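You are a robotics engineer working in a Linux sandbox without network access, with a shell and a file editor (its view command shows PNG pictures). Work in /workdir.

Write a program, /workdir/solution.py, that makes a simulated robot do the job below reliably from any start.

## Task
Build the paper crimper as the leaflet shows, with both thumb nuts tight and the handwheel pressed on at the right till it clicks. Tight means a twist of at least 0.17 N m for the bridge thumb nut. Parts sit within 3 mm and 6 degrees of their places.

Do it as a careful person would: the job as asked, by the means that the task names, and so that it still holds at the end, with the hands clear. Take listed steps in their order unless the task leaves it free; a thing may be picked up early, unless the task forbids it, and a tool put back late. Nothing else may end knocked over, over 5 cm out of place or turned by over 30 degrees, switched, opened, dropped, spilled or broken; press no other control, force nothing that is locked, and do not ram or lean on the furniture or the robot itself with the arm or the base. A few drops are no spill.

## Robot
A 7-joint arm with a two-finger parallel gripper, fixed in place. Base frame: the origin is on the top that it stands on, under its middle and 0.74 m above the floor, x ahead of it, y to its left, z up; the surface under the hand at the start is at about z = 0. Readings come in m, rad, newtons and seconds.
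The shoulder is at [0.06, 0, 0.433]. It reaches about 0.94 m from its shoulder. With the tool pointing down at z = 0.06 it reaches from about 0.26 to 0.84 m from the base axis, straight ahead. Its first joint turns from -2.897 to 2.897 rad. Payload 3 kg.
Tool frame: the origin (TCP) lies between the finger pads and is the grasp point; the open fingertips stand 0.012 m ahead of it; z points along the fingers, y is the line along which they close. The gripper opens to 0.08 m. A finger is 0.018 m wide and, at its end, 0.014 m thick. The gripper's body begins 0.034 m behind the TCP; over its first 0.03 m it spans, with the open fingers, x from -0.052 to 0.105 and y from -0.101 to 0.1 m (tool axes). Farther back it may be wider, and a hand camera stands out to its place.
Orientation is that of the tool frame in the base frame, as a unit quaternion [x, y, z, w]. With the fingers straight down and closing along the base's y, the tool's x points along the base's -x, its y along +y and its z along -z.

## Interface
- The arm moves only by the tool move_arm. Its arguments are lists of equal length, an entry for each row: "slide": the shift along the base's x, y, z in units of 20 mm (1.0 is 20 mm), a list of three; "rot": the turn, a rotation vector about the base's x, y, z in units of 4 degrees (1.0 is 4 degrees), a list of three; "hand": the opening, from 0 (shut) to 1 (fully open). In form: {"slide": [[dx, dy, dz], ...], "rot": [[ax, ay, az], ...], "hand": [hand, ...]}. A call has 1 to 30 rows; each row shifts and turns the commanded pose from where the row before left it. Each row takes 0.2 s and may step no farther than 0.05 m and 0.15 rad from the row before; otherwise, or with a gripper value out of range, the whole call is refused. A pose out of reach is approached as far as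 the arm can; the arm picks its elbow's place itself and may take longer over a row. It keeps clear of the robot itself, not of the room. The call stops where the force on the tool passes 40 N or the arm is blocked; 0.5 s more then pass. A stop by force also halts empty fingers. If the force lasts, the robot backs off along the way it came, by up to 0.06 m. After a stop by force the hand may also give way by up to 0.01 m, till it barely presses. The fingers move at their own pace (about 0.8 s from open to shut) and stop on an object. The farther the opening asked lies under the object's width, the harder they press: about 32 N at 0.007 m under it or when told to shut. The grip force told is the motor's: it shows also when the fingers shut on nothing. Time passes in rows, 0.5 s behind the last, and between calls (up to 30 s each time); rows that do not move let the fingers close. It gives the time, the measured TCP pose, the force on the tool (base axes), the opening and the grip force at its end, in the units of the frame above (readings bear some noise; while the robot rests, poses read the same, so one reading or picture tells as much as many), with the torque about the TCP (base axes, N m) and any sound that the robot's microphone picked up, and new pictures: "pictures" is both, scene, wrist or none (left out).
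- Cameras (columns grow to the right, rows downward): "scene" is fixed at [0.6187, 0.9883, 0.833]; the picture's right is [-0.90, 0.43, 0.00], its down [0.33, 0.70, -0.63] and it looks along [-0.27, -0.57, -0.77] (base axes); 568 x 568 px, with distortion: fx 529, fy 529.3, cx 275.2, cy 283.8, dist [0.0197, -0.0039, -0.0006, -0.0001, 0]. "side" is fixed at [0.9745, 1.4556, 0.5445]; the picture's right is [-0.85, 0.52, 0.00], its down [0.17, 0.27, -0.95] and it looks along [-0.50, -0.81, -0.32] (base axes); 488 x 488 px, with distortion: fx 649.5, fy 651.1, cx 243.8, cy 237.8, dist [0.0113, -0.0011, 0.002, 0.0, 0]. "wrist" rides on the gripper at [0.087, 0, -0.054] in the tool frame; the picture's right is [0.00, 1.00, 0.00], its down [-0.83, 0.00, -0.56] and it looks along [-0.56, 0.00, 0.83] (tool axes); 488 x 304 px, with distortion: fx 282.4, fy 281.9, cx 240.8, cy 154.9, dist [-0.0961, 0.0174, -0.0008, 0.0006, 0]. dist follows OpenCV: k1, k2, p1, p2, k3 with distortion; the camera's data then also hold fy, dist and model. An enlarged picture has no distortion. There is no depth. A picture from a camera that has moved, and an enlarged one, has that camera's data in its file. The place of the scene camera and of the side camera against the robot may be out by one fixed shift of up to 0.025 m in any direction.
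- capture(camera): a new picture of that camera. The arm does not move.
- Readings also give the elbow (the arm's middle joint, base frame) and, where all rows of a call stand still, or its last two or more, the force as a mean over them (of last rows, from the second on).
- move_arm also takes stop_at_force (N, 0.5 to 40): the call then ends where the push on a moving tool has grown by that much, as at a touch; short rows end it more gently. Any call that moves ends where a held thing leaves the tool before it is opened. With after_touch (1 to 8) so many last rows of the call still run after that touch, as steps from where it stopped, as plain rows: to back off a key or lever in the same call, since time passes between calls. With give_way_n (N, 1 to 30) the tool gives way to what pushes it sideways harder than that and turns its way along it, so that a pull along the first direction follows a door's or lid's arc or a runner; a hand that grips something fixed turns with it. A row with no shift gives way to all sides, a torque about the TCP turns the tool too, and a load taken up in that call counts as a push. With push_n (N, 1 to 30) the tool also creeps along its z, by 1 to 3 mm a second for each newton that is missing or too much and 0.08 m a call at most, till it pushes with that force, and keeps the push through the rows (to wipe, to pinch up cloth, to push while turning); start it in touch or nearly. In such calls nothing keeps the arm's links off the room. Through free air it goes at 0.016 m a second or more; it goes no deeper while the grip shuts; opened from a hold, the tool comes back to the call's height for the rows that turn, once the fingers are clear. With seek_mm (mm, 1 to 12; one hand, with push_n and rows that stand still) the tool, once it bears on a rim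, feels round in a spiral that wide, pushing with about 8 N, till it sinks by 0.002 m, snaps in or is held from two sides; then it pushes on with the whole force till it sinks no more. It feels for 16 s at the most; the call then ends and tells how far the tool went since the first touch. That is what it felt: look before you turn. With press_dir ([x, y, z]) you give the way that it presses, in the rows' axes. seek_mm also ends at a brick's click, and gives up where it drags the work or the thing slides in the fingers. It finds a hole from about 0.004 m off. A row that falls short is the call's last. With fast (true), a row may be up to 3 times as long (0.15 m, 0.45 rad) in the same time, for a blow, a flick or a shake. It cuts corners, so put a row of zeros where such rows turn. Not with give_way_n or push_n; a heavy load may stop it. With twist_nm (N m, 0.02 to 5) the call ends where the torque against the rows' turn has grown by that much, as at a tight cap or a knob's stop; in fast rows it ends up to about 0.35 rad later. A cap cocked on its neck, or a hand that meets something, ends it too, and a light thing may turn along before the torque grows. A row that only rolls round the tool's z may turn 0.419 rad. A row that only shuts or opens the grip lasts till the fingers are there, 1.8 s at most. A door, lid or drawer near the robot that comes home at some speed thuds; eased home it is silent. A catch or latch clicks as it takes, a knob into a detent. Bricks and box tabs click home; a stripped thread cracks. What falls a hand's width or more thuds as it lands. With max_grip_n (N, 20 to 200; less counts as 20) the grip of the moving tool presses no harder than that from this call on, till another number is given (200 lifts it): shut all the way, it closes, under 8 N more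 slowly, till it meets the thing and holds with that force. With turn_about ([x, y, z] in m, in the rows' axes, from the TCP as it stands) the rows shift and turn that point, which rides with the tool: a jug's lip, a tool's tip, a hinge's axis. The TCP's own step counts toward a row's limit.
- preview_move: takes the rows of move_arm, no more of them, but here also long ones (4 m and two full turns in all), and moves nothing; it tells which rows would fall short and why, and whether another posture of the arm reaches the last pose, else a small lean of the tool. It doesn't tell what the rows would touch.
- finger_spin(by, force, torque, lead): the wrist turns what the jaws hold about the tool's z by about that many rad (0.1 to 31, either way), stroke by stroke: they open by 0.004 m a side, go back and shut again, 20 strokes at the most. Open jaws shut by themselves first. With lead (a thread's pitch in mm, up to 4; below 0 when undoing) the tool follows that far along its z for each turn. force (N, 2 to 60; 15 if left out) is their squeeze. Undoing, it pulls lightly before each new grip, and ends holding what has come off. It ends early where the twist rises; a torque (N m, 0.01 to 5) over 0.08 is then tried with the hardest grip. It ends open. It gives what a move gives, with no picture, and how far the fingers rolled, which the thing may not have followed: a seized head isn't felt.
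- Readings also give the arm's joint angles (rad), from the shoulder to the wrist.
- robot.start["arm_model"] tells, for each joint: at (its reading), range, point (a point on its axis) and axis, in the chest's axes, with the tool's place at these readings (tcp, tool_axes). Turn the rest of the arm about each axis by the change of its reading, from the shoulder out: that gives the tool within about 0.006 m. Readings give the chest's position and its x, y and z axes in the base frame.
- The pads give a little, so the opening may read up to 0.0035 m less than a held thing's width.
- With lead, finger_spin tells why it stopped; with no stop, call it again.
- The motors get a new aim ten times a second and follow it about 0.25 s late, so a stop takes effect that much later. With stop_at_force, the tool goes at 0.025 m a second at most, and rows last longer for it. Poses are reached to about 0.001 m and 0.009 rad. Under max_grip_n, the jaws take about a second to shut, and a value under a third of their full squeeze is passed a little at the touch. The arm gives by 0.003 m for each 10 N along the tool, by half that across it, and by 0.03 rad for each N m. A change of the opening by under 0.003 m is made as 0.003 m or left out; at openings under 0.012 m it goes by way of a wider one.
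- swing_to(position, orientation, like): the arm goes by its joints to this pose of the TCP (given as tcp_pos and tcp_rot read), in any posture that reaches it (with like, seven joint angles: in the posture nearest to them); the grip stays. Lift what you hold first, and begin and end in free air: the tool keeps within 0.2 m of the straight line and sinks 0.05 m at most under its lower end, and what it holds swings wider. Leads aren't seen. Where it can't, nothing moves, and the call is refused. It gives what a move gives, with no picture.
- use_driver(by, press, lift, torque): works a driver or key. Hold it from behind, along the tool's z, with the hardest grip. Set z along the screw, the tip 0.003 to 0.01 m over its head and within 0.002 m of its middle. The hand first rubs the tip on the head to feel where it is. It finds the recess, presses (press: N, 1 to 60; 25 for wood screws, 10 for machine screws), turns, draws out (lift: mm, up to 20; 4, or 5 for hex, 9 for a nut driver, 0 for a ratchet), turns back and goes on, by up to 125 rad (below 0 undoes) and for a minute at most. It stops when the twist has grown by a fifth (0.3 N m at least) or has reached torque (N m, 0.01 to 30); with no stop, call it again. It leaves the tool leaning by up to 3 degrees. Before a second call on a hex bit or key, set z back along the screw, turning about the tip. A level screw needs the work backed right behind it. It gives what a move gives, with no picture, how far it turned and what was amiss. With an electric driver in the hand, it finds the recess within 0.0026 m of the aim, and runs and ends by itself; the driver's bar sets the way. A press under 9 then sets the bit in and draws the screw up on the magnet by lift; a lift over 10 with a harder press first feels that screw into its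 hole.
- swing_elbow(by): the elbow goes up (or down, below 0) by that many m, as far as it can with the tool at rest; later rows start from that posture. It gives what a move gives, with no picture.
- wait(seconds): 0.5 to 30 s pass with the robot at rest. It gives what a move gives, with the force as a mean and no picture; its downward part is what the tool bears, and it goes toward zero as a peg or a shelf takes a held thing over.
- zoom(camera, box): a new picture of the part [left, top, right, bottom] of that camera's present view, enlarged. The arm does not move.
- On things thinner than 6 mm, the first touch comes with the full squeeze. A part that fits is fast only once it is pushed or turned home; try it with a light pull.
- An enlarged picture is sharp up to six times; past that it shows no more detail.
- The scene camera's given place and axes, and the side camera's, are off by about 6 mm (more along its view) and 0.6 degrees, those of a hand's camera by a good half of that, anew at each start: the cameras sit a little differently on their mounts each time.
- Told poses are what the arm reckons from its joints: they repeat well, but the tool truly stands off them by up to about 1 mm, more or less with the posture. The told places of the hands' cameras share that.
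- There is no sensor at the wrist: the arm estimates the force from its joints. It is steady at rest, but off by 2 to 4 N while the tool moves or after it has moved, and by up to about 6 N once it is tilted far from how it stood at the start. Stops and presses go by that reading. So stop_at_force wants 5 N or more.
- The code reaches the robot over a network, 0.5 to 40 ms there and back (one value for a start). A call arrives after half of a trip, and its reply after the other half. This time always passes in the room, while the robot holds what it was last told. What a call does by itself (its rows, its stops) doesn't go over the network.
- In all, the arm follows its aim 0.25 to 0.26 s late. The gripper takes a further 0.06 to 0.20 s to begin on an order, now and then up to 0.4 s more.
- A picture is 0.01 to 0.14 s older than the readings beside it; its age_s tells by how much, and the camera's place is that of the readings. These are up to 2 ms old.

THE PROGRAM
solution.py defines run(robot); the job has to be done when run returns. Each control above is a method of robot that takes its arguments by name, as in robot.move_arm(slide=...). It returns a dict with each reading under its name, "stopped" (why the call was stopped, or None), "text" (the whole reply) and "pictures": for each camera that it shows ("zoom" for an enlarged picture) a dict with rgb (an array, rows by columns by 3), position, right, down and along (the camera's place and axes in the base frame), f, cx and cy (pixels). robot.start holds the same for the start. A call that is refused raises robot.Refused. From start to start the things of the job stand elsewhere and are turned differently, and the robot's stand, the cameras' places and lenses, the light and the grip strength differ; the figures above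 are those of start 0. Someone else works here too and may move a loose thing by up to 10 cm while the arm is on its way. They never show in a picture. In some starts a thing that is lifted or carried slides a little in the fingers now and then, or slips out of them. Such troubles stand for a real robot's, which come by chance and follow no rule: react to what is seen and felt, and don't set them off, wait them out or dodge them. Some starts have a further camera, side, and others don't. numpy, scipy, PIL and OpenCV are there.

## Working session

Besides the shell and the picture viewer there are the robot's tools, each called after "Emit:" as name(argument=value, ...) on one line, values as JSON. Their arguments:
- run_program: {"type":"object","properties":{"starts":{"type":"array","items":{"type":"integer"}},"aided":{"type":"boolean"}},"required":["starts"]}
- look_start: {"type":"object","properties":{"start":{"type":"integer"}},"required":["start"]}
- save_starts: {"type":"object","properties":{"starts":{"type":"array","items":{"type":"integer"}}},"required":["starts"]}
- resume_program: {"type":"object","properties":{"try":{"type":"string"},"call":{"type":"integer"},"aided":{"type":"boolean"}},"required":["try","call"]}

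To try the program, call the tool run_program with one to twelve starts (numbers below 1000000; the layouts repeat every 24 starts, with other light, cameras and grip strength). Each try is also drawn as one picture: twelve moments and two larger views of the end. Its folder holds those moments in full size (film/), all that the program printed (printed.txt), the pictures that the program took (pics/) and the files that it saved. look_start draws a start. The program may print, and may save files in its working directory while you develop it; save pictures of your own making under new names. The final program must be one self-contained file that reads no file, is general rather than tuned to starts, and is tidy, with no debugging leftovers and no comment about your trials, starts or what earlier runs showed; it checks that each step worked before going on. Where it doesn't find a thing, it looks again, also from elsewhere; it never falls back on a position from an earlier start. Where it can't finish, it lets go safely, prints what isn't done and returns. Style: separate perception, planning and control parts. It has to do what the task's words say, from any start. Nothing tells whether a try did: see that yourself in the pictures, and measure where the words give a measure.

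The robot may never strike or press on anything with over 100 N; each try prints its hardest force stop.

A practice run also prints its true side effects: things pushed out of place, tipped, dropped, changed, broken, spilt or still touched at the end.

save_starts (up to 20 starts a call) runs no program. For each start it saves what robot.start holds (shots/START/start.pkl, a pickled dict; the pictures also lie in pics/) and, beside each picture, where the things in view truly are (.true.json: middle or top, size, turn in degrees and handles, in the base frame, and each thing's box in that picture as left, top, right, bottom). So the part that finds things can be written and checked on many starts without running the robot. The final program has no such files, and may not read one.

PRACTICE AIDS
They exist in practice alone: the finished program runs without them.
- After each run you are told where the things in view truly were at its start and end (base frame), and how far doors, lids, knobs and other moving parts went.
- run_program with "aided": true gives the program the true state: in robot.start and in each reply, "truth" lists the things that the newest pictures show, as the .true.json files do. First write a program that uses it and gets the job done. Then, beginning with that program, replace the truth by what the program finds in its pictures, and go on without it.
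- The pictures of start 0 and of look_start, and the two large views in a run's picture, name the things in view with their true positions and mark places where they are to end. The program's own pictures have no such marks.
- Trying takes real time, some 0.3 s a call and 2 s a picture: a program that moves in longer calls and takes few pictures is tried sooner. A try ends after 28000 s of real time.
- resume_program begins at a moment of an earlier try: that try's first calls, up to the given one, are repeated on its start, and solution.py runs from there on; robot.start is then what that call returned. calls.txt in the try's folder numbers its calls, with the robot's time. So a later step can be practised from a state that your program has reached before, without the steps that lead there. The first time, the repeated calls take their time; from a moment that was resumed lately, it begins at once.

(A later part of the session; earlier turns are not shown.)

View /workdir/runs/082_start66/film.png

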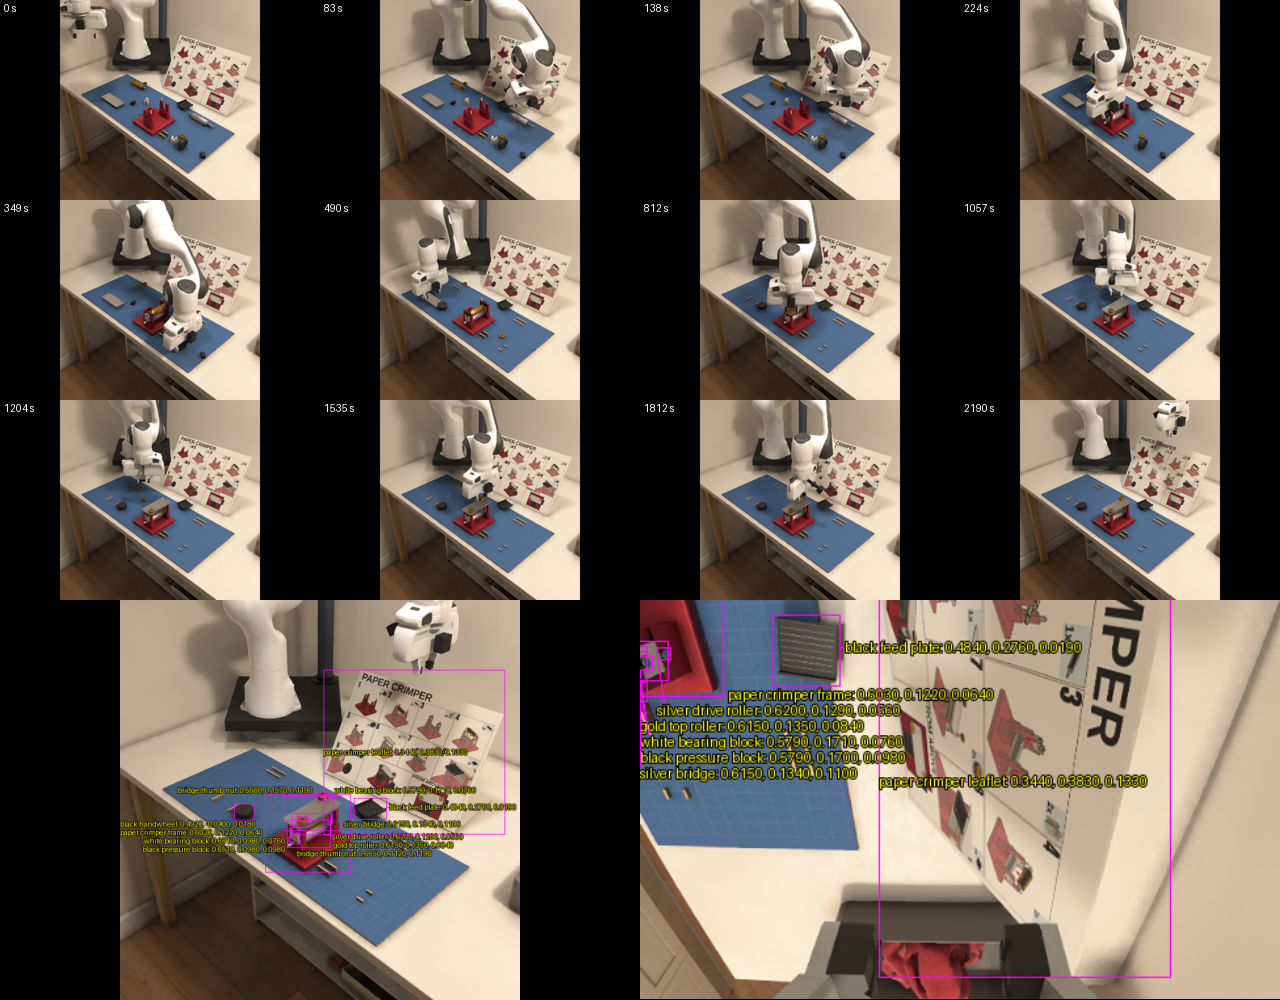

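```bash
cd /workdir; cat src/i_job.py; cat src/g_control.py
```

```text
# ================================================================================================
# The job
# ================================================================================================

ATTEMPTS = 12
PATIENCE = 2400           # seconds of computing after which a step isn't attempted again
NUT_TWIST = 0.3           # N m: well over what is asked for, as the arm feels a twist roughly
NUT_PROOFS = (0.3, 0.25, 0.2)     # a weak grip slips on the nut before it reaches the first
WHEEL_PUSH = 22           # N at the most


class Builder:
    """Does the leaflet's steps, looking before and after each move that matters."""

    def __init__(self, robot):
        self.arm, self.world = Arm(robot), World()
        self.planner = Planner(robot.start, self.world)
        self.pilot = Pilot(self.arm, self.world, self.planner)
        self.scout = Scout(robot, self.pilot)
        self.offered = False      # whether the present step's part may be in its seat

    # -- Taking parts up and putting them down -----------------------------------------------------

    def approach(self, thing, view, plan):
        """Goes to the stand-off of one of the picks that plan gives. Gives that pick, or None."""
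        kind = thing.kind
        for tolerance in (2, 2, 4):
            pick = next((pick for pick in plan(thing) if self.pilot.try_travel(pick.stand_off)
                         and self.pilot.can_go_on(pick.tool, *pick.way_out)), None)
            if pick is None:
                return None
            planned = straightened(kind, thing.pose)
            self.scout.review(thing, view)
            change = kind.nearest(straightened(kind, thing.pose), planned) @ inverse(planned)
            distance, angle = apart(pick.tool, change @ pick.tool)
            if distance < tolerance * MM and angle < 1.5 * tolerance:
                return replace(pick, tool=change @ pick.tool)
        raise Setback(f"the {kind.name} can't be made out well enough")

    def take(self, thing, pick):
        """From the stand-off: closes in, grips and lifts."""
        arm, kind = self.arm, thing.kind
        arm.grip(pick.opening)
        if (arm.glide(pick.tool @ pose((0, 0, -0.035)), stop_at_force=15)
                and arm.glide(pick.tool, step=5 * MM, stop_at_force=9)):
            arm.settle(pick.tool)
        arrived = apart(arm.tool, pick.tool)[0] < 3 * MM
        if arrived:
            arm.grip(0)
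        if not (arrived and pick.width - 4.5 * MM < arm.opening < pick.opening - PLAY + 1.5 * MM):
            self.planner.failures.append(pick.tool)
            self.world.stray = thing.middle
            self.world.strikes += [thing] * (arm.opening < 3 * MM)
            arm.grip(max(arm.opening + PLAY, pick.opening))
            arm.glide(pick.stand_off)
            raise Setback(f"the jaws didn't get round the {kind.name}")
        self.world.loose.remove(thing)
        self.pilot.held, self.pilot.width = Thing(kind, pick.in_hand), pick.width
        self.pilot.check(arm.glide(*pick.way_out, step=6 * MM))

    def let_go(self):
        self.arm.grip(self.pilot.width + PLAY)
        self.pilot.held = None

    def put_down(self):
        """Sets the held part on a bare place of the mat, if it can so that it is gripped better."""
        arm, held, width = self.arm, self.pilot.held, self.pilot.width
        self.scout.measure_held()
        here = Thing(held.kind, arm.tool @ held.pose)
        for release, rest in self.planner.ways_to_put_down(here, held.pose, width):
            tool = release @ inverse(held.pose)
            if self.pilot.try_travel(shifted(tool, UP * 0.03)):
                break
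        else:
            self.pilot.rise()
            raise Setback(f"there is no place for the {held.kind.name}")
        self.scout.measure_held()
        height = held.kind.foot(tool @ held.pose) - held.kind.foot(release)
        arm.glide(shifted(tool, -UP * (height + 0.7 * MM)), step=2 * MM, stop_at_force=7)
        self.pilot.check()
        self.pilot.width = max(width, arm.opening)
        self.let_go()
        self.offered = False
        self.world.loose.append(Thing(held.kind, rest, 2.0, 3 * MM))
        self.pilot.retreat()

    def move_away(self, thing, view, plan):
        """Takes a part by one of the picks that plan gives, and puts it down elsewhere."""
        pick = self.approach(thing, view, plan)
        if pick is not None:
            self.take(thing, pick)
            self.put_down()
        return pick is not None

    def rake(self, thing, view):
        """Pushes a part into the open with the shut fingers. Tells whether there was a way to."""
        arm, pick = self.arm, self.approach(thing, view, self.planner.rakings)
        if pick is None:
            return False
        self.world.stray = thing.middle
        self.planner.failures.append(pick.tool)
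        arm.grip(0)
        arm.glide(pick.tool, step=3 * MM, stop_at_force=8)
        arm.glide(shifted(arm.tool, pick.leaving[-1]), step=2 * MM, give_way_n=8)
        self.pilot.retreat()
        arm.grip(FULL_OPENING)
        return True

    def free(self, thing, view):
        """Gets a part out of a tight place in any way. Tells whether there was a way to."""
        return self.move_away(thing, view, self.planner.freeing_picks) or self.rake(thing, view)

    def make_room(self, thing, plan):
        """Sees to a neighbour that leaves plan no pick of a part. Tells whether it could."""
        other = self.planner.hindrance(thing, plan)
        if other is None:
            return False
        was_doubtful, view = other.doubt, self.scout.inspect(other)
        if view is None or was_doubtful:          # it may not be in the way after all
            return True
        return self.move_away(other, view, self.planner.staging_picks) or self.free(other, view)

    def edge_closer(self, thing):
        """Lets the hand nearer to the leaflet, for a part at its foot. Tells whether it could."""
        leaflet = self.world.leaflet
        if leaflet is None or leaflet.doubt < 0:
            return False
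        boxes = leaflet.kind.boxes.placed(leaflet.pose)
        if boxes.distances(thing.middle).min() > thing.kind.shape.radius + 0.02:
            return False
        if leaflet.doubt >= LEAFLET_DOUBT:
            self.scout.measure_leaflet()
        leaflet.doubt = leaflet.doubt / 2 - MM
        return True

    def fetch(self, step):
        """Gets the step's part into the jaws, with a grip that lets it go into its seat."""
        planner = self.planner
        if not planner.can_seat(step):
            raise Setback(f"the seat of the {step.kind.name} is out of reach")
        plan = partial(planner.useful_picks, step=step)
        for _ in range(6):
            thing, view = self.scout.locate(step.kind)
            pick = self.approach(thing, view, plan)
            if pick is not None:
                self.take(thing, pick)
                if planner.fits(step, pick.in_hand, pick.width):
                    return
                self.put_down()
            elif not (self.make_room(thing, plan) or self.free(thing, view)
                      or self.make_room(thing, planner.last_resorts) or self.edge_closer(thing)):
                break
        self.world.strikes += [thing, thing]
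        planner.failures.clear()
        raise Setback(f"the {step.kind.name} can't be gripped")

    # -- Setting parts in ------------------------------------------------------------------------

    def aim(self, station):
        """The tool pose that puts the held part at this pose in the frame."""
        return self.world.frame.pose @ station @ inverse(self.pilot.held.pose)

    def stations(self, step, in_hand):
        """The way into its seat of a part that is held so."""
        seat = self.planner.seating(step, in_hand, self.pilot.width, self.arm.joints)
        if seat is None:
            raise Setback(f"the {step.kind.name} needs another grip")
        return step.stations(seat)

    def check_grip(self, step):
        """Looks at the held part, and makes sure that the grip still does for its seat."""
        held, before = self.pilot.held, self.pilot.held.pose
        if not self.scout.measure_held():
            raise Setback(f"the {held.kind.name} can't be made out in the jaws")
        distance, angle = apart(before, held.pose)
        if distance > 1.5 * MM or angle > 2:
            self.stations(step, held.pose)

    def line_up(self, step, station):
        """Brings the held part to a pose in the frame, by sight."""
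        for _ in range(4):
            self.check_grip(step)
            self.scout.measure_frame()
            distance, angle = apart(self.aim(station), self.arm.tool)
            self.pilot.check(self.arm.settle(self.aim(station)))
            if distance < 1.5 * MM and angle < 1.5:
                return
        raise Setback(f"the {step.kind.name} doesn't keep still in the jaws")

    def bring(self, step):
        """Takes the held part to the first halt on its way. Gives the stations of that way."""
        for last_try in (False, True):
            stations = self.stations(step, self.pilot.held.pose)
            self.pilot.travel(self.aim(stations[0]))
            if self.scout.measure_frame() or last_try:
                return stations
            self.scout.confirm_frame()

    def set_in(self, step):
        """Brings the held part over the frame and feels it into its place."""
        arm = self.arm
        *halts, end = self.bring(step)
        self.check_grip(step)
        way_out = [self.aim(halt) for halt in halts[::-1]]
        try:
            self.offered = True
            self.pilot.check(arm.glide(*way_out[::-1], stop_at_force=20))
            for _ in range(2):
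                self.line_up(step, halts[-1])
                if self.enter(step, end):
                    return
                self.pilot.check(arm.glide(self.aim(halts[-1]), step=4 * MM))
            raise Setback(f"the {step.kind.name} jams")
        except Setback:
            above = [tool for tool in way_out if tool[2, 3] > arm.tool[2, 3] - 5 * MM]
            arm.glide(*above, stop_at_force=30)
            raise

    def enter(self, step, end):
        """Slides the held part along the last of its way. Tells whether it got there.

        A nut is always felt onto its stud: on the stud's tip it stands only a little higher."""
        arm, goal = self.arm, self.aim(end)
        inward = -self.world.frame.pose[:3, :3] @ step.outward
        leeway = {WHEEL: 5, NUT: 1.2}.get(step.kind, 1.8) * MM
        arm.heard = ""
        arm.glide(goal, step=1.6 * MM, stop_at_force=8 if step.kind is NUT else 14)
        self.pilot.check()
        if step.kind is NUT or difference(arm.tool, goal)[:3] @ inward > leeway:
            arm.seek(inward)
            self.pilot.check()
        left = difference(arm.tool, goal)[:3]
        there = left @ inward < leeway and np.linalg.norm(left) < 9 * MM
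        return there and (step.kind is not WHEEL or self.press_on(inward))

    def press_on(self, inward):
        """Presses the held wheel a little harder each time. Tells whether it clicked."""
        arm = self.arm
        start, pushed = arm.tool[:3, 3], 0.0
        while "snap" not in arm.heard and pushed < 0.02 and -arm.force @ inward < WHEEL_PUSH:
            pushed += 1.4 * MM
            if not arm.push(inward * 1.4 * MM):
                break
        else:
            arm.push(inward * ((arm.tool[:3, 3] - start) @ inward - pushed))
        return "snap" in arm.heard

    def start_thread(self, step):
        """Gives the held nut its first turn, about its stud."""
        stud = self.world.frame.pose @ step.seat
        turns = [pose(-UP * THREAD_PITCH * angle / (2 * np.pi), -UP * angle)
                 for angle in np.linspace(0, FIRST_TURN, 28)[1:]]
        self.arm.follow([stud @ turn @ inverse(stud) @ self.arm.tool for turn in turns],
                        twist_nm=1.5 * NUT_TWIST)

    def withdraw(self, step):
        """Lets go, and takes the hand back along the step's way."""
        self.let_go()
        way = (step.way[::-1] - step.outward * step.short) @ self.world.frame.pose[:3, :3].T * MM
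        self.pilot.check(self.arm.glide(*[shifted(self.arm.tool, shift) for shift in way]))

    def install(self, step):
        """Sets the held part in and lets it go. Where that fails, puts it down to grip it anew."""
        try:
            self.set_in(step)
        except Setback:
            if self.pilot.held is not None:
                self.planner.bad_grips += map(inverse, step.kind.alike(self.pilot.held.pose))
                self.put_down()
            raise
        if step.kind is NUT:
            self.start_thread(step)
        self.withdraw(step)

    # -- Tightening a nut --------------------------------------------------------------------------

    def turn_down(self, gap):
        """Turns a nut down through its gap. Tells whether it then withstands a twist.

        The hand drifts as it spins, so it is brought to the nut's height after each third."""
        arm, third = self.arm, (gap + 1.2 * MM) / 3
        for height in arm.tool[2, 3] - np.minimum(third * np.arange(1, 4), gap):
            tight = arm.spin(2 * np.pi * third / THREAD_PITCH, NUT_TWIST)
            arm.settle(shifted(arm.tool, UP * (height - arm.tool[2, 3])))
            if tight:
                break
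        return any(arm.spin(1.0, twist) for twist in NUT_PROOFS)

    def tighten(self, step, gap):
        """Screws down a nut that stands this far above its seat, and proves its twist."""
        arm = self.arm
        deep_grip = pose((0, 0, FINGERTIP + 3.0 * MM)) @ POINTING_DOWN
        self.pilot.width = NUT.widths[1] * MM
        self.let_go()
        nut = shifted(self.stations(step, deep_grip)[-1], UP * (gap - step.short * MM))
        grip = self.world.frame.pose @ nut @ inverse(deep_grip)
        self.pilot.travel(*[shifted(grip, UP * height) for height in (0.035, 0.014)])
        try:
            self.pilot.check(arm.glide(grip, step=5 * MM, stop_at_force=9) and arm.settle(grip))
            proven = self.turn_down(gap)
        finally:
            self.withdraw(step)
        if not proven or self.scout.seat_gap(step) > 2 * MM:
            raise Setback("the thumb nut isn't tight")

    # -- The whole -------------------------------------------------------------------------------

    def seat_gap(self, step):
        """How far the step's part is from its seat. The wheel is home once it has clicked."""
        if step.kind is WHEEL and "snap" in self.arm.heard:
            return 0.0
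        return self.scout.seat_gap(step)

    def do(self, step):
        """One attempt at a step, from whatever the attempt before it has left."""
        if self.pilot.held is not None:
            self.put_down()
        gap = self.seat_gap(step) if self.offered else np.inf
        if gap == np.inf:
            self.offered = False
            self.fetch(step)
            self.install(step)
            gap = self.seat_gap(step)
        if gap == np.inf:
            self.offered, self.world.stray = False, self.world.frame.middle
            raise Setback(f"the {step.kind.name} isn't in its seat")
        if step.kind is NUT:
            self.tighten(step, gap)
        self.offered, self.arm.heard, self.planner.bad_grips = False, "", []
        self.world.note_step_done()

    def build(self):
        persist(self.scout.prepare)
        for step in STEPS:
            persist(self.do, self.planner.suited(step))

    def finish(self):
        """Leaves the hand empty and clear of the work."""
        if self.pilot.held is not None:
            self.put_down()
        if self.world.mat is not None:
            self.scout.park()


def persist(action, *arguments):
    """Tries an action again after any setback, and gives up after the last attempt."""
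    deadline = time.process_time() + PATIENCE
    for _ in range(ATTEMPTS):
        try:
            return action(*arguments)
        except Exception as setback:
            print(f"Setback: {setback}.")
        if time.process_time() > deadline:
            break
    raise Setback("too many setbacks")


def run(robot):
    builder = Builder(robot)
    with suppress(Setback):
        builder.build()
    with suppress(Setback):
        persist(builder.finish)
    left = [step.kind.name for step in STEPS[builder.world.done:]]
    print(f"Not done: {', '.join(left)}." if left else "The paper crimper is built.")
# ================================================================================================
# Control: the arm
# ================================================================================================

class Arm:
    """Moves the arm and keeps its latest readings."""

    def __init__(self, robot):
        self.robot = robot
        self.asked = FULL_OPENING
        self.heard = ""           # the sounds since they were last forgotten
        self.read(robot.start)

    def read(self, reply):
        self.tool = pose(reply["tcp_pos"], Rotation.from_quat(reply["tcp_rot"]).as_rotvec())
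        self.joints = np.array(reply["joint angles"])
        self.opening, self.squeeze = reply["gripper_width"], reply["grasp_force"]
        self.force = np.array(reply["ft_force"])
        self.stopped = reply["stopped"]
        self.heard += str(reply.get("heard") or "")

    def rows(self, steps):
        return {"slide": (steps[:, :3] / 0.02).tolist(),
                "rot": (steps[:, 3:] / np.radians(4)).tolist(),
                "hand": [self.asked / FULL_OPENING] * len(steps)}

    def steps_through(self, poses):
        poses = np.array([self.tool, *poses])
        return difference(poses[:-1], poses[1:])

    def move(self, steps, **options):
        """Makes these steps, a row for each. Tells whether nothing stopped it."""
        try:
            self.read(self.robot.move_arm(**self.rows(steps), pictures="none", **options))
        except self.robot.Refused as refusal:
            raise Setback(f"a move was refused: {refusal}") from refusal
        return not self.stopped

    def can_reach(self, *poses):
        preview = self.robot.preview_move(**self.rows(self.steps_through(poses)))
        return "fall short" not in preview["text"]

    def swing(self, tool, joints):
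        """Goes by the joints to this pose and posture. Tells whether the robot agreed to."""
        orientation = Rotation.from_matrix(tool[:3, :3]).as_quat()
        try:
            self.read(self.robot.swing_to(position=tool[:3, 3].tolist(), like=joints.tolist(),
                                          orientation=orientation.tolist()))
        except self.robot.Refused:
            return False
        return True

    def follow(self, poses, **options):
        """Goes through these poses, a row for each. Tells whether nothing stopped it."""
        while poses:
            count = int(np.ceil(len(poses) / np.ceil(len(poses) / 27)))
            rows = (between(self.tool, poses[0], 0.049, 0.149) + poses[1:count])[:30]
            if not self.move(self.steps_through(rows), **options):
                return False
            poses = poses[count:]
        return True

    def glide(self, *stations, step=0.012, **options):
        """Goes straight through these poses."""
        legs = zip((self.tool, *stations), stations)
        return self.follow([tool for leg in legs for tool in between(*leg, step, 0.06)], **options)

    def settle(self, goal):
        """Takes out what is left between the tool and a pose that it has come to."""
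        distance, angle = apart(self.tool, goal)
        there = distance < 0.25 * MM and angle < 0.3
        return there or self.follow(between(self.tool, goal, 0.01, 0.05) + [goal])

    def spin(self, angle, twist):
        """Screws in what stands between the jaws. Tells whether it met this twist on the way."""
        lead = THREAD_PITCH / MM
        self.read(self.robot.finger_spin(by=angle, force=60, torque=twist, lead=lead))
        return "torque asked for" in str(self.stopped)

    def push(self, shift, **options):
        """Shifts the aim in small steps, whether or not the tool can follow."""
        count = int(np.linalg.norm(shift) / (1.5 * MM)) + 1
        return self.move(np.tile([*shift / count, 0, 0, 0], (count, 1)), **options)

    def seek(self, direction):
        """Feels round for an opening with what the tool holds, and lets it sink in gently."""
        self.move(np.zeros((3, 6)), push_n=10, seek_mm=4, press_dir=direction.tolist())

    def grip(self, opening):
        self.asked = min(opening, FULL_OPENING)
        for _ in range(3):
            before = self.opening
            self.move(np.zeros((2, 6)))
            there = abs(self.opening - self.asked) < 1.5 * MM or not opening and self.squeeze > 20
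            if there or abs(self.opening - before) < 0.5 * MM:
                break


class Pilot:
    """Takes the hand, and what it holds, along the planner's routes."""

    def __init__(self, arm, world, planner):
        self.arm, self.world, self.planner = arm, world, planner
        self.held = None          # the thing in the jaws, with its pose in the tool frame
        self.width = None         # how wide that thing is between the jaws

    def boxes(self):
        hand = hand_boxes(max(self.arm.opening, self.arm.asked))
        return hand if self.held is None else hand + self.held.kind.boxes.placed(self.held.pose)

    def check(self, arrived=True):
        """After a move: is the held part still there, and was the way free?"""
        if self.held is not None and ("left the tool" in str(self.arm.stopped)
                                      or self.arm.opening < self.width - 6 * MM):
            name, self.held = self.held.kind.name, None
            self.world.stray = self.arm.tool[:3, 3]
            self.arm.grip(self.width + PLAY)
            raise Setback(f"the {name} has left the jaws")
        if not arrived:
            self.world.stray = self.arm.tool[:3, 3]
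            height = max(self.planner.least_height, self.arm.tool[2, 3])
            self.planner.least_height = min(height + 0.06, 0.35)
            raise Setback("the arm has met something")

    def try_travel(self, goal):
        """Goes to this pose if there is a clear way, and tells whether there was."""
        route = self.planner.route(self.arm.joints, goal, self.boxes())
        if route is None:
            return False
        self.check(self.arm.glide(*route.rise, step=0.045))
        for tool, joints in route.swings:
            before = self.arm.tool, self.arm.joints
            if not self.arm.swing(tool, joints):
                return False
            self.check()
            if self.arm.stopped:
                self.arm.swing(*before)
                self.check(arrived=False)
        if route.fall and not self.planner.has_room(self.arm.joints, route.fall):
            return False
        self.check(self.arm.glide(*route.fall, *route.fall[-1:], step=0.045))
        return apart(self.arm.tool, goal)[0] < 5 * MM

    def can_go_on(self, *poses):
        """Whether the arm can go through these poses, from the posture that it has come to."""
        return self.planner.has_room(self.arm.joints, poses) and self.arm.can_reach(*poses)

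    def travel(self, *goals):
        """Goes to the first of these poses that it can get to."""
        for _ in range(2):
            if any(map(self.try_travel, goals[:10])):
                return
            self.rise()
        self.planner.failures += goals[:1]
        raise Setback("there is no clear way")

    def rise(self):
        """Takes the hand a little way up, out of a tight place."""
        self.arm.glide(shifted(self.arm.tool, UP * 0.03), stop_at_force=15)

    def retreat(self):
        """Draws the empty hand back along its fingers."""
        self.check(self.arm.glide(self.arm.tool @ pose((0, 0, -0.04))))
```

```bash
cd /workdir; cat dev/tail.py; ls dev; ls runs/082_start66/pics | tail -60
```

```text
# ---------------- DEV ONLY ----------------
import pickle, time, sys, os, traceback
KN = {k.name: k for k in PART_KINDS + [FRAME, MAT, LEAFLET]}; LEAFLET_BODY = LEAFLET.shape
class _Pick(pickle.Pickler):
    def persistent_id(s, o):
        if isinstance(o, Kind): return ('k', o.name) if KN[o.name] is o else ('a', next(n for n in range(12) if assembly(n) is o))
        if isinstance(o, Step) and o in STEPS: return ('s', STEPS.index(o))
        if isinstance(o, Spy): return ('r', 0)
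        if isinstance(o, type) and o.__name__ in globals() and globals()[o.__name__] is o: return ('c', o.__name__)
        if isinstance(o, Body):
            for n, k in KN.items():
                if k.shape is o: return ('b', n)
            for n, v in globals().items():
                if v is o: return ('c', n)
            return ('as', next(n for n in range(12) if assembly(n).shape is o))
    def reducer_override(s, o):
        if isinstance(o, View): return View, (o.rgb, o.camera, o.focal, o.centre, o.mat_colour)
        return NotImplemented
class _Unpick(pickle.Unpickler):
    def persistent_load(s, p):
        return {'k': lambda n: KN[n], 's': lambda i: STEPS[i], 'r': lambda _: SPY[0], 'c': lambda n: globals()[n], 'b': lambda n: KN[n].shape, 'a': assembly, 'as': lambda n: assembly(n).shape}[p[0]](p[1])
def dump(o, f):
    with open(f, 'wb') as h: _Pick(h).dump(o)
def undump(f):
    with open(f, 'rb') as h: return _Unpick(h).load()
SPY = [None]; SW = []; FITS = []
class Spy:
    def __init__(s, r): s.r = r; s.start = r.start; s.Refused = r.Refused; s.n = 0; s.log = []; s.truth = r.start.get('truth'); s.t = 0; s.q = np.array(r.start['joint angles'])
    def __getattr__(s, name):
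        def call(**kw):
            s.n += 1
            try: o = getattr(s.r, name)(**kw)
            except s.Refused as e:
                print(f'  #{s.n} REFUSED {name} {e}'); s.log.append((name, kw, str(e))); raise
            s.log.append((name, kw, {k: v for k, v in o.items() if k != 'pictures'}))
            if o.get('truth'): s.truth = o['truth']
            if name == 'swing_to': SW.append((round(o['time_s'] - s.t, 1), round(np.abs(np.array(o['joint angles']) - s.q).max(), 2), round(np.abs(np.array(o['joint angles']) - kw['like']).max(), 2)))
            s.t = o.get('time_s', s.t); s.q = np.array(o.get('joint angles', s.q))
            extra = [l for l in o['text'].split('\n') if not any(l.strip().startswith(k) for k in ('time_s', 'tcp_', 'ft_', 'gripper_w', 'grasp_f', 'joint', 'elbow', 'chest', 'mean force', 'every row', 'hardest', 'stops so far', 'joints allow', 'stopped'))]
            if name not in ('zoom', 'capture') and (extra or o['stopped']):
                print(f"  #{s.n} {name} {({k: v for k, v in kw.items() if k not in ('slide', 'rot', 'hand', 'pictures', 'position', 'like', 'orientation')})} z{o.get('tcp_pos', [0]*3)[2]} f{o.get('ft_force')} w{o.get('gripper_width')} {('tz%s q7 %s' % (o['ft_torque'][2], o['joint angles'][6])) if 'twist_nm' in kw else ''} {str(o['stopped']).replace('stopped in ', '')[:42]} {' '.join(extra)[:300]}")
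            return o
        return call
def _wrap_fit(name):
    f = globals()[name]
    def g(*a, **k):
        t0 = time.time(); r = f(*a, **k)
        views = a[0] if isinstance(a[0], list) else [a[0]]
        kind = a[1].kind if name == 'refit_seated' else a[1]
        ref = a[2] @ a[1].seat if name == 'refit_seated' else a[2] @ a[3] if name == 'refit_held' else a[2]
        axes = a[2] if name in ('refit_held', 'refit_seated') else np.eye(4)
        d = difference(ref, r.pose); d[:3] = carry(r.pose, kind.shape.middle) - carry(ref, kind.shape.middle)
        d = np.r_[d[:3] @ axes[:3, :3] * 1e3, np.degrees(d[3:] @ axes[:3, :3])]
        print(f"  #{SPY[0].n} [{len(FITS)}] {name[6:]} {kind.name.split()[-1]} q{r.quality:.2f} (s{r.support:.2f} c{r.colour:.2f} v{r.seen:.2f} e{r.explained:.0f}) d{' '.join(f'{x:.1f}' for x in d)}" + (f" at {np.round(carry(r.pose, kind.shape.middle) * 1e3, 1)}" + f" up{np.round(r.pose[2, :3], 1)}" if name == 'refit_loose' else ''))
        blockers = [x for x in a if isinstance(x, list) and x and isinstance(x[0], tuple)]
        FITS.append((name, views, kind, r.pose, blockers[0] if blockers else [], a))
        return r
    globals()[name] = g
IDS = []
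_identify = identify
def identify(*a):
    r = _identify(*a); kind = a[1]; m = carry(r.pose, kind.shape.middle); tr = ''
    if SPY[0].truth:
        ts = [t for t in SPY[0].truth if kind.name.split()[-1] in t['name'].split()[-1] and kind.name.split()[-2:][0] in t['name']]
        if ts:
            t = min(ts, key=lambda t: np.linalg.norm(m - t['centre'])); tr = f"truth off {np.round((m - t['centre']) * 1e3)} tilt {t.get('tilt')} yaw {t.get('yaw')}"
    print(f"  #{SPY[0].n} ID{len(IDS)} {kind.name} q{r.quality:.2f} up{np.round(r.pose[2, :3], 1)} hd{heading(r.pose[:3, 0]):.0f} {tr}")
    IDS.append((a, r.pose, SPY[0].truth)); return r
def calib_report(b):
    sc = [1e3] * 3 + [57.3] * 3
    print('  calib wrist', np.round(difference(np.eye(4), b.eyes.corrections['wrist']) * sc, 2), 'scene', np.round(difference(np.eye(4), b.eyes.corrections['scene']) * sc, 1), 'frame', np.round(b.world.frame.middle * 1e3, 1), round(heading(b.world.frame.pose[:3, 0]), 1))
for _n in ('refit_frame', 'refit_loose', 'refit_held', 'refit_seated'): _wrap_fit(_n)
def _wrap_method(name, show=lambda *a: ''):
    cls = Builder if hasattr(Builder, name) else Scout
    f = getattr(cls, name)
    def g(self, *a, **k):
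        print(f"#{SPY[0].n} t{SPY[0].t:.0f} {name} {show(self, *a)}")
        if name == 'do' and a[0] is STEPS[0]: calib_report(self.scout)
        if name in ('do', 'tighten', 'enter'): dump((self, name, a), f'state_{SPY[0].n}.pkl')
        try: return f(self, *a, **k)
        except Setback: raise
        except Exception:
            if name in ('do', 'prepare', 'finish'): print(' ' + traceback.format_exc().replace('\n', '\n '))
            raise
    setattr(cls, name, g)
def desc(T): return f"p{np.degrees(np.arcsin(T[2,0])):.0f} r{np.degrees(np.arcsin(T[2,1])):.0f}"
_wrap_method('do', lambda s, st: f'===== {s.world.done} {st.kind.name}')
_wrap_method('take', lambda s, th, p, *r: f"{th.kind.name} {desc(p.tool)} w{p.width*1e3:.0f} {np.round(carry(p.in_hand, np.array(th.kind.waist) * MM)[::2] * 1e3)} c{p.cost:.1f}")
for _n in ('put_down', 'survey', 'confirm_frame', 'tighten', 'enter', 'prepare', 'finish'): _wrap_method(_n)
_run = run
def run(robot):
    SPY[0] = Spy(robot); t0 = time.time(); out = sys.stdout; sys.stdout = open('dev.txt', 'w', buffering=1)
    try: DEV(SPY[0])
    except BaseException as e: print(' ' + traceback.format_exc().replace('\n', '\n ')); print('EXC', repr(e))
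    import resource; print('MB', resource.getrusage(0).ru_maxrss >> 10, 'calls', SPY[0].n, 'sim', SPY[0].t, 'cpu', round(time.process_time()), 'wall', round(time.time() - t0))
    sys.stdout.close(); sys.stdout = out
    print(''.join(l[:150] for l in open('dev.txt') if l[0] not in ' #')[-900:])
    pickle.dump(SW, open('sw.pkl', 'wb')); dump(FITS, 'fits.pkl'); dump(IDS, 'ids.pkl'); pickle.dump(SPY[0].log, open('log.pkl', 'wb'))
def DEV(robot): _run(robot)
def resumed(robot, path):
    b, name, a = undump(path); b.arm.read(robot.start); print('resumed', name); return b, name, a
base.py
drop.py
e1.py
e2.py
e3.py
e4.py
e5.py
e6.py
fit0.py
go.py
hard.py
inner.py
kin.py
look.py
p21.py
prep.py
probe.py
r1.py
r2.py
rake.py
rake2.py
s35.pkl
scan.py
tail.py
tuck.py
x.py
x1.py
x37.py
x9.py
x_nut.py
544_zoom.json
544_zoom.png
545_zoom.json
545_zoom.png
546_zoom.json
546_zoom.png
547_zoom.json
547_zoom.png
548_zoom.json
548_zoom.png
551_zoom.json
551_zoom.png
556_zoom.json
556_zoom.png
563_zoom.json
563_zoom.png
567_zoom.json
567_zoom.png
574_zoom.json
574_zoom.png
580_zoom.json
580_zoom.png
585_zoom.json
585_zoom.png
595_zoom.json
595_zoom.png
596_zoom.json
596_zoom.png
598_zoom.json
598_zoom.png
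599_zoom.json
599_zoom.png
606_zoom.json
606_zoom.png
624_zoom.json
624_zoom.png
643_zoom.json
643_zoom.png
644_zoom.json
644_zoom.png
647_zoom.json
647_zoom.png
661_zoom.json
661_zoom.png
677_zoom.json
677_zoom.png
691_zoom.json
691_zoom.png
707_zoom.json
707_zoom.png
708_zoom.json
708_zoom.png
711_zoom.json
711_zoom.png
728_zoom.json
728_zoom.png
729_zoom.json
729_zoom.png
732_zoom.json
732_zoom.png
```

```bash
cd /workdir; cat dev/probe.py | head -30; sed -n 1,5p runs/082_start66/calls.txt; grep -n finger_spin runs/082_start66/calls.txt | head -20; sed -n 500,546p runs/082_start66/calls.txt | tr '\n' ';'
cat > solution.py <<'E'
import numpy as np
def run(robot):
    print(robot.start["text"])
    for tw in (0.3, 0.25, 0.2):
        r = robot.finger_spin(by=1.0, force=60, torque=tw, lead=1.0)
        print('----', tw); print(r["text"])
E
grep -n "THREAD_PITCH *=" src/*
```

```text
def run(robot):
    print(robot.start["text"][:1200])
    robot.capture(camera="scene")
1 0.1 s capture
2 10.5 s swing_to
3 10.5 s capture
4 21.5 s swing_to
5 21.5 s zoom
330:330 686.7 s finger_spin
332:332 741.3 s finger_spin
333:333 812.0 s finger_spin
335:335 819.3 s finger_spin
336:336 831.8 s finger_spin
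568:568 1273.1 s finger_spin
569:569 1290.9 s finger_spin
570:570 1307.9 s finger_spin
572:572 1322.4 s finger_spin
573:573 1336.5 s finger_spin
574:574 1350.3 s finger_spin
584:584 1384.8 s finger_spin
586:586 1405.4 s finger_spin
588:588 1435.2 s finger_spin
590:590 1442.5 s finger_spin
591:591 1448.8 s finger_spin
592:592 1462.7 s finger_spin
604:604 1488.5 s finger_spin
605:605 1506.9 s finger_spin
606:606 1534.9 s finger_spin
500 1141.0 s zoom;501 1141.1 s zoom;502 1141.1 s zoom;503 1141.2 s zoom;504 1141.2 s zoom;505 1156.5 s swing_to;506 1157.4 s move_arm;507 1157.4 s zoom;508 1164.0 s move_arm;509 1168.6 s swing_to;510 1169.6 s move_arm;511 1169.6 s preview_move;512 1169.6 s zoom;513 1171.3 s move_arm;514 1172.8 s move_arm;515 1175.0 s move_arm;516 1175.9 s move_arm;517 1177.2 s move_arm;518 1178.8 s move_arm;519 1178.8 s zoom;520 1184.1 s move_arm;521 1185.3 s swing_to;522 1186.4 s move_arm;523 1186.4 s zoom;524 1192.5 s move_arm;525 1193.7 s move_arm;526 1195.0 s move_arm;527 1196.1 s move_arm;528 1196.9 s swing_to;529 1197.9 s move_arm;530 1197.9 s zoom;531 1204.2 s move_arm;532 1205.5 s swing_to;533 1206.4 s move_arm;534 1206.4 s preview_move;535 1206.5 s zoom;536 1208.6 s move_arm;537 1213.6 s swing_to;538 1214.5 s move_arm;539 1214.6 s preview_move;540 1214.6 s zoom;541 1216.3 s move_arm;542 1217.8 s move_arm;543 1220.0 s move_arm;544 1220.9 s move_arm;545 1222.2 s move_arm;546 1223.8 s move_arm;src/b_models.py:191:THREAD_PITCH = 1.0 * MM
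```

Emit:
resume_program(try="082_start66", call=590)

```text
start 66: the program ran to its end; ended at 1477 s after 3 calls; force stops 0; side effects: none; picture: runs/083_start66/film.png
truly, at the start (base frame, m): paper crimper frame middle [0.603, 0.122, 0.064], turned -45.0 degrees; silver drive roller middle [0.606, 0.342, 0.024], turned -57.0 degrees; gold top roller middle [0.287, 0.027, 0.024], turned -49.0 degrees; white bearing block middle [0.453, 0.082, 0.02], turned -108.0 degrees; black pressure block middle [0.456, 0.013, 0.014], turned 67.0 degrees; white bearing block middle [0.739, 0.21, 0.02], turned 163.0 degrees; black pressure block middle [0.821, 0.322, 0.014], turned -89.0 degrees; silver bridge middle [0.435, -0.094, 0.017], turned 45.0 degrees; black feed plate middle [0.484, 0.276, 0.019], turned 35.0 degrees; bridge thumb nut middle [0.264, 0.066, 0.012], turned -38.0 degrees; bridge thumb nut middle [0.708, 0.246, 0.012], turned 17.0 degrees; black handwheel middle [0.774, 0.24, 0.034], turned -134.0 degrees
truly, at the end (base frame, m): paper crimper frame middle [0.603, 0.122, 0.064], turned -45.0 degrees; silver drive roller middle [0.62, 0.129, 0.056], turned 45.0 degrees; gold top roller middle [0.615, 0.135, 0.084], turned 45.0 degrees; white bearing block middle [0.579, 0.171, 0.076], turned -45.0 degrees; black pressure block middle [0.579, 0.17, 0.098], turned 135.0 degrees; white bearing block middle [0.651, 0.098, 0.076], turned 134.0 degrees; black pressure block middle [0.651, 0.098, 0.098], turned 135.0 degrees; silver bridge middle [0.615, 0.134, 0.11], turned 135.0 degrees; black feed plate middle [0.484, 0.276, 0.019], turned 35.0 degrees; bridge thumb nut middle [0.565, 0.157, 0.119], turned -118.0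 degrees; bridge thumb nut middle [0.665, 0.112, 0.119], turned 84.0 degrees; black handwheel middle [0.492, -0.04, 0.018], turned -12.0 degrees; blue project board middle [0.521, 0.103, 0.011], turned 45.0 degrees; paper crimper leaflet middle [0.344, 0.383, 0.133], turned 48.0 degrees
time_s: 1442.5
tcp_pos: [0.566, 0.1576, 0.1291]
tcp_rot: [0.417, 0.909, -0.003, 0.012]
ft_force: [0.9, 0.1, 0.5]
mean force: [0.88, 0.17, 0.57]
ft_torque: [0.26, 0.03, 0.02]
gripper_width: 0.0375
grasp_force: 0.0
joint angles: [0.613, 0.543, -0.262, 2.258, 0.325, 0.361, 0.942]
elbow: [0.2619, 0.1149, 0.6619]
chest position: [-0.0001, 0.0, 0.4329]
chest axes: [[1.0, 0.0, 0.0], [0.0, 1.0, 0.0], [0.0, 0.0, 1.0]]
fingers rolled: 0.995
strokes: 1
---- 0.3
time_s: 1448.8
tcp_pos: [0.5658, 0.1574, 0.1293]
tcp_rot: [0.801, 0.598, 0.002, 0.009]
ft_force: [1.5, 0.2, 1.8]
mean force: [1.46, 0.33, 1.84]
ft_torque: [0.16, 0.13, 0.04]
gripper_width: 0.0375
grasp_force: 0.1
joint angles: [0.785, 0.579, -0.417, 2.239, 0.543, 0.408, 1.787]
elbow: [0.25, 0.1429, 0.6559]
chest position: [-0.0001, 0.0, 0.4329]
chest axes: [[1.0, 0.0, 0.0], [0.0, 1.0, 0.0], [0.0, 0.0, 1.0]]
fingers rolled: 0.995
strokes: 1
---- 0.25
time_s: 1462.7
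tcp_pos: [0.566, 0.1577, 0.1293]
tcp_rot: [0.861, 0.508, 0.003, 0.009]
ft_force: [0.0, 0.6, 1.4]
mean force: [0.06, 0.58, 1.47]
ft_torque: [0.12, 0.0, 0.1]
gripper_width: 0.0369
grasp_force: 0.0
joint angles: [0.827, 0.592, -0.454, 2.234, 0.588, 0.421, 1.974]
elbow: [0.2481, 0.1501, 0.6542]
chest position: [-0.0001, 0.0, 0.4329]
chest axes: [[1.0, 0.0, 0.0], [0.0, 1.0, 0.0], [0.0, 0.0, 1.0]]
fingers rolled: 0.995
strokes: 1
---- 0.2
time_s: 1476.9
tcp_pos: [0.5653, 0.1571, 0.129]
tcp_rot: [0.845, 0.534, 0.005, 0.009]
ft_force: [0.0, 0.1, 2.4]
mean force: [0.05, 0.1, 2.44]
ft_torque: [0.23, 0.08, 0.01]
gripper_width: 0.0378
grasp_force: 0.0
joint angles: [0.81, 0.585, -0.436, 2.241, 0.572, 0.41, 1.922]
elbow: [0.2481, 0.147, 0.6549]
chest position: [-0.0001, 0.0, 0.4329]
chest axes: [[1.0, 0.0, 0.0], [0.0, 1.0, 0.0], [0.0, 0.0, 1.0]]
fingers rolled: 0.995
strokes: 1
```

```bash
cd /workdir; cat tmp/mont.py; cat src/h_scout.py; sed -n 315,345p runs/082_start66/calls.txt | tr '\n' ';'
```

```text
import sys
from PIL import Image
def mont(files,out,cols=3,scale=1.0):
    ims=[Image.open(f).convert('RGB') for f in files]
    w=max(i.width for i in ims);h=max(i.height for i in ims)
    rows=(len(ims)+cols-1)//cols
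    W=Image.new('RGB',(w*cols,h*rows))
    for k,i in enumerate(ims): W.paste(i,(w*(k%cols),h*(k//cols)))
    if scale!=1: W=W.resize((int(W.width*scale),int(W.height*scale)),Image.LANCZOS)
    W.save(out)
if __name__=='__main__':
    mont(sys.argv[4:],sys.argv[1],int(sys.argv[2]),float(sys.argv[3]))
# ================================================================================================
# Looking: perception that moves the arm
# ================================================================================================

class Scout:
    """Brings the cameras to bear, and keeps what is known of the bench up to date."""

    def __init__(self, robot, pilot):
        self.pilot, self.arm = pilot, pilot.arm
        self.world, self.planner = pilot.world, pilot.planner
        self.eyes = Eyes(robot, self.arm.tool)

    def blockers(self, apart_from=None):
        tool, held = self.arm.tool, self.pilot.held
        blockers = self.world.blockers(apart_from)
        blockers += [(FINGER_BODY, tool @ finger) for finger in finger_poses(self.arm.opening)]
        if held not in (None, apart_from):
            blockers.append((held.kind.shape, tool @ held.pose))
        return blockers

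    def close_up(self, points, margin):
        return self.eyes.close_up(self.arm.tool, points, margin)

    def park(self):
        """Takes the arm out of the scene camera's way, and clear of the work."""
        eye = self.eyes.lenses["scene"]["position"]
        self.pilot.travel(*self.planner.parking(self.arm.joints, np.array(eye)))

    def viewpoints(self, thing, distance):
        return self.planner.viewpoints(self.arm.joints, self.pilot.boxes(), self.eyes.mount,
                                       thing, distance)

    def circle(self, thing, distance, count):
        """Shows a thing to the wrist camera from up to count sides, with a pause at each."""
        visited = []
        for tool in self.viewpoints(thing, distance)[:50]:
            fresh = len(visited) < count and all(apart(tool, other)[1] > 50 for other in visited)
            if fresh and self.pilot.try_travel(tool):
                visited.append(tool)
                yield tool

    # -- The cameras and the frame -----------------------------------------------------------------

    def prepare(self):
        """Finds the bench, the frame and the parts, and learns how the cameras really sit."""
        world = self.world
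        if world.mat is not None:
            self.park()
        first = self.eyes.whole("scene")
        world.read_bench(first)
        self.spot_frame(first, 0.03)
        first_seen, spots = world.frame.pose, spots_around(world.frame.middle, 0.13, FRAME)
        if not any(world.read_frame(self.eyes.whole("wrist"), spots, 3 * MM)
                   for _ in self.circle(world.frame, 0.32, 3)):
            raise Setback("the frame isn't found")
        self.calibrate_wrist()
        self.park()
        whole, sharp = self.calibrate_scene(first_seen)
        world.read_bench(whole)
        if world.leaflet is not None:
            self.measure_leaflet()
        world.read_all_parts(sharp)
        world.read_bare_places(sharp)

    def spot_frame(self, view, doubt):
        spots = spots_on(self.world.mat, 0.12, search_step(FRAME))
        if not self.world.read_frame(view, spots, doubt):
            raise Setback("the frame isn't seen")

    def confirm_frame(self):
        """Asks the scene camera whether the frame has been moved, and if so where to."""
        known = self.world.frame
        self.park()
        self.spot_frame(self.eyes.whole("scene"), 3 * MM)
        distance, angle = apart(known.pose, self.world.frame.pose)
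        if distance < 6 * MM and angle < 4:
            self.world.frame = known

    def measure_frame(self):
        """Looks where the frame stands exactly, and tells whether that could be made out."""
        frame = self.world.frame
        view = self.close_up(frame.corners, 0)
        prior = stiffness((3, 3, 0.4), (0.15, 0.15, 1.5))
        found = refit_frame(view, frame.kind, frame.pose, prior, self.blockers(frame),
                            3 * MM + frame.doubt)
        seen = found.support > 0.45 and found.seen > 0.15
        if seen:
            frame.pose, frame.doubt = found.pose, 0.0
        return seen

    def measure_leaflet(self):
        """Looks where the leaflet stands exactly, so that the arm may work close to it."""
        leaflet = self.world.leaflet
        facing = (leaflet.pose @ LEAFLET_FACE)[:3, 2]
        tools = [tool for tool in self.viewpoints(leaflet, 0.38)
                 if (tool @ self.eyes.mount)[:3, 2] @ facing < -0.7]
        for _ in itertools.islice(filter(self.pilot.try_travel, tools[:12]), 3):
            found = refit_leaflet(self.eyes.whole("wrist"), leaflet.pose)
            if found is not None:
                leaflet.pose, leaflet.doubt = found, LEAFLET_DOUBT
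                return

    def calibrate_wrist(self):
        """Learns how the wrist camera really sits, from looks at the frame from several sides."""
        frame = self.world.frame
        choices = self.viewpoints(frame, 0.23)[:45]
        chosen = choices[:1]
        while 0 < len(chosen) < 6:
            angles = [min(apart(tool, other)[1] for other in chosen) for tool in choices]
            chosen.append(choices[np.argmax(angles)])
        rolls = self.planner.kinematics.solve(np.array(chosen))[0][:, 6]
        order = np.argsort(rolls * np.sign(rolls.mean() - self.arm.joints[6]))
        shots = [(self.close_up(frame.corners, 0.01), self.blockers(frame))
                 for index in order if self.pilot.try_travel(chosen[index])]
        correction, frame.pose = calibrate_on_frame(shots, frame.pose)
        self.eyes.corrections["wrist"] = self.eyes.corrections["wrist"] @ correction
        frame.doubt = 0.0

    def scene_views(self):
        """The scene camera's picture, as it comes and sharpened over the mat."""
        whole = self.eyes.whole("scene")
        spots = np.insert(spots_on(self.world.mat, 0.06, 0.02), 2, 0.02, axis=1)
        return whole, self.eyes.mosaic("scene", whole, spots)

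    def calibrate_scene(self, first_seen):
        """Learns how the scene camera really sits, from the frame and the mat. Gives its views."""
        whole, sharp = self.scene_views()
        free = stiffness((50, 50, 50), (2, 2, 2))
        frame, mat = catch_frame(sharp, first_seen, []), find_mat(whole)
        if frame.quality < 0.4 or mat is None:
            raise Setback("the frame isn't where it was")
        sightings = [(sharp, 0, frame), (whole, 1, fit([whole], MAT, mat, free, slack=0.02))]
        things = [(self.world.frame.pose, stiffness((0.5, 0.5, 0.5), (0.1, 0.1, 0.3))),
                  (mat, stiffness((100, 100, 0.3), (0.05, 0.05, 5)))]
        correction, _ = calibrate(sightings, things, stiffness((20, 20, 20), (0.7, 0.7, 0.7)),
                                  (1e-4, 1e-4))
        self.eyes.corrections["scene"] = self.eyes.corrections["scene"] @ correction
        sharp.camera = whole.camera = whole.camera @ correction
        return whole, sharp

    # -- The parts -------------------------------------------------------------------------------

    def survey(self):
        self.park()
        sharp = self.scene_views()[1]
        self.world.read_all_parts(sharp)
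        self.world.read_bare_places(sharp)

    def look_further(self, kind):
        """Looks for parts of a kind in ever more thorough ways, with a pause after each."""
        world, lost_at = self.world, self.world.stray
        if lost_at is None:
            yield
            lost_at = world.frame.middle if world.stray is None else world.stray
        self.survey()
        yield
        world.ruled_out.clear()
        places = carry(world.mat, grid(spread(0.44, 0.22), spread(0.18, 0.18), [0]))
        places = [world.frame.pose[:3, 3], *places]
        for place in sorted(places, key=lambda place: np.linalg.norm((place - lost_at)[:2])):
            on_frame = np.linalg.norm((place - world.frame.middle)[:2]) < 0.03
            target = world.frame if on_frame else Thing(kind, pose(place + 0.02 * UP))
            for _ in self.circle(target, 0.3, 3 if on_frame else 1):
                view = self.eyes.whole("wrist")
                world.read_parts(view, kind, spots_around(place, 0.2, kind))
                if on_frame:
                    world.read_parts(view, kind, spots_around(place, 0.1, kind),
                                     MAT_TOP + FRAME_FLOOR)
                yield
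        world.strikes.clear()
        yield

    def locate(self, kind):
        """Finds a part of this kind. Gives it, and a close view of it."""
        for _ in self.look_further(kind):
            for thing in self.world.leads(kind):
                view = self.inspect(thing)
                if view is not None:
                    return thing, view
        raise Setback(f"no {kind.name} is found")

    def inspect(self, thing):
        """Looks closely at a loose part. Gives the view, or None if the part isn't there."""
        kind, floors = thing.kind, self.world.floors(thing)
        for _ in self.circle(thing, max(0.17, 2.8 * kind.shape.radius), 2):
            view, blockers = self.close_up(thing.corners, 0.03), self.blockers(thing)
            found = identify(view, kind, thing.pose, floors, blockers)
            if found.convincing:
                thing.pose, thing.doubt = found.pose, 0.0
                return view
        self.world.rule_out(thing)
        return None

    def review(self, thing, view):
        """Looks at an inspected part once more from where the hand is, and refines its pose."""
        kind, floors, blockers = thing.kind, self.world.floors(thing), self.blockers(thing)
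        views = [view, self.close_up(thing.corners, 0.012)]
        found = refit_loose(views, kind, thing.pose, floors, blockers)
        found = best_of(kind, [found, *reversals(views, kind, found, floors, blockers)])
        if judge(views[1:], kind, found.pose, blockers).quality < 0.35:
            self.world.strikes.append(thing)
            raise Setback(f"the {kind.name} isn't where it was")
        thing.pose = found.pose

    def measure_held(self):
        """Looks how the part sits in the jaws. Tells whether what shows of it could be made out."""
        held, tool = self.pilot.held, self.arm.tool
        view, blockers = self.close_up(carry(tool, held.corners), 8 * MM), self.blockers(held)
        if judge([view], held.kind, tool @ held.pose, blockers).seen < 0.35:
            return True
        found = refit_held(view, held.kind, tool, held.pose, blockers)
        if found.quality > 0.35:
            held.pose = inverse(tool) @ found.pose
        return found.quality > 0.35

    def seat_gap(self, step):
        """Looks how far a step's part is from its seat: inf unless it is as good as set in.

        A part that sticks farther out counts as a loose one from then on."""
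        world, kind, stuck = self.world, step.kind, []
        allowed = {NUT: 2.5 + step.short, WHEEL: 0}.get(kind, 2.5) * MM
        part = Thing(kind, world.frame.pose @ step.seat)
        for _ in itertools.chain([None], self.circle(part, 0.17, 3)):
            view = self.close_up(part.corners, 0.015)
            found = refit_seated(view, step, world.frame.pose, self.blockers())
            if found.quality > SURE and found.seen > 0.25:
                distance, angle = kind.mismatch(found.pose, world.frame.pose @ step.seat)
                if distance < allowed and angle < 5:
                    return distance
                stuck.append(Thing(kind, found.pose, 2.0))
            self.measure_frame()
        world.loose += [thing for thing in stuck[-1:] if not any(map(thing.overlaps, world.loose))]
        return np.inf

315 608.9 s zoom;316 612.6 s zoom;317 614.6 s move_arm;318 616.1 s move_arm;319 622.0 s move_arm;320 627.9 s move_arm;321 629.4 s move_arm;322 630.6 s move_arm;323 630.6 s zoom;324 632.0 s move_arm;325 632.9 s move_arm;326 638.1 s swing_to;327 639.0 s move_arm;328 641.0 s move_arm;329 641.9 s move_arm;330 686.7 s finger_spin;331 687.7 s move_arm;332 741.3 s finger_spin;333 812.0 s finger_spin;334 813.0 s move_arm;335 819.3 s finger_spin;336 831.8 s finger_spin;337 832.8 s move_arm;338 833.9 s move_arm;339 833.9 s zoom;340 836.9 s move_arm;341 838.9 s swing_to;342 840.2 s move_arm;343 840.2 s zoom;344 844.4 s move_arm;345 845.9 s swing_to;
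```

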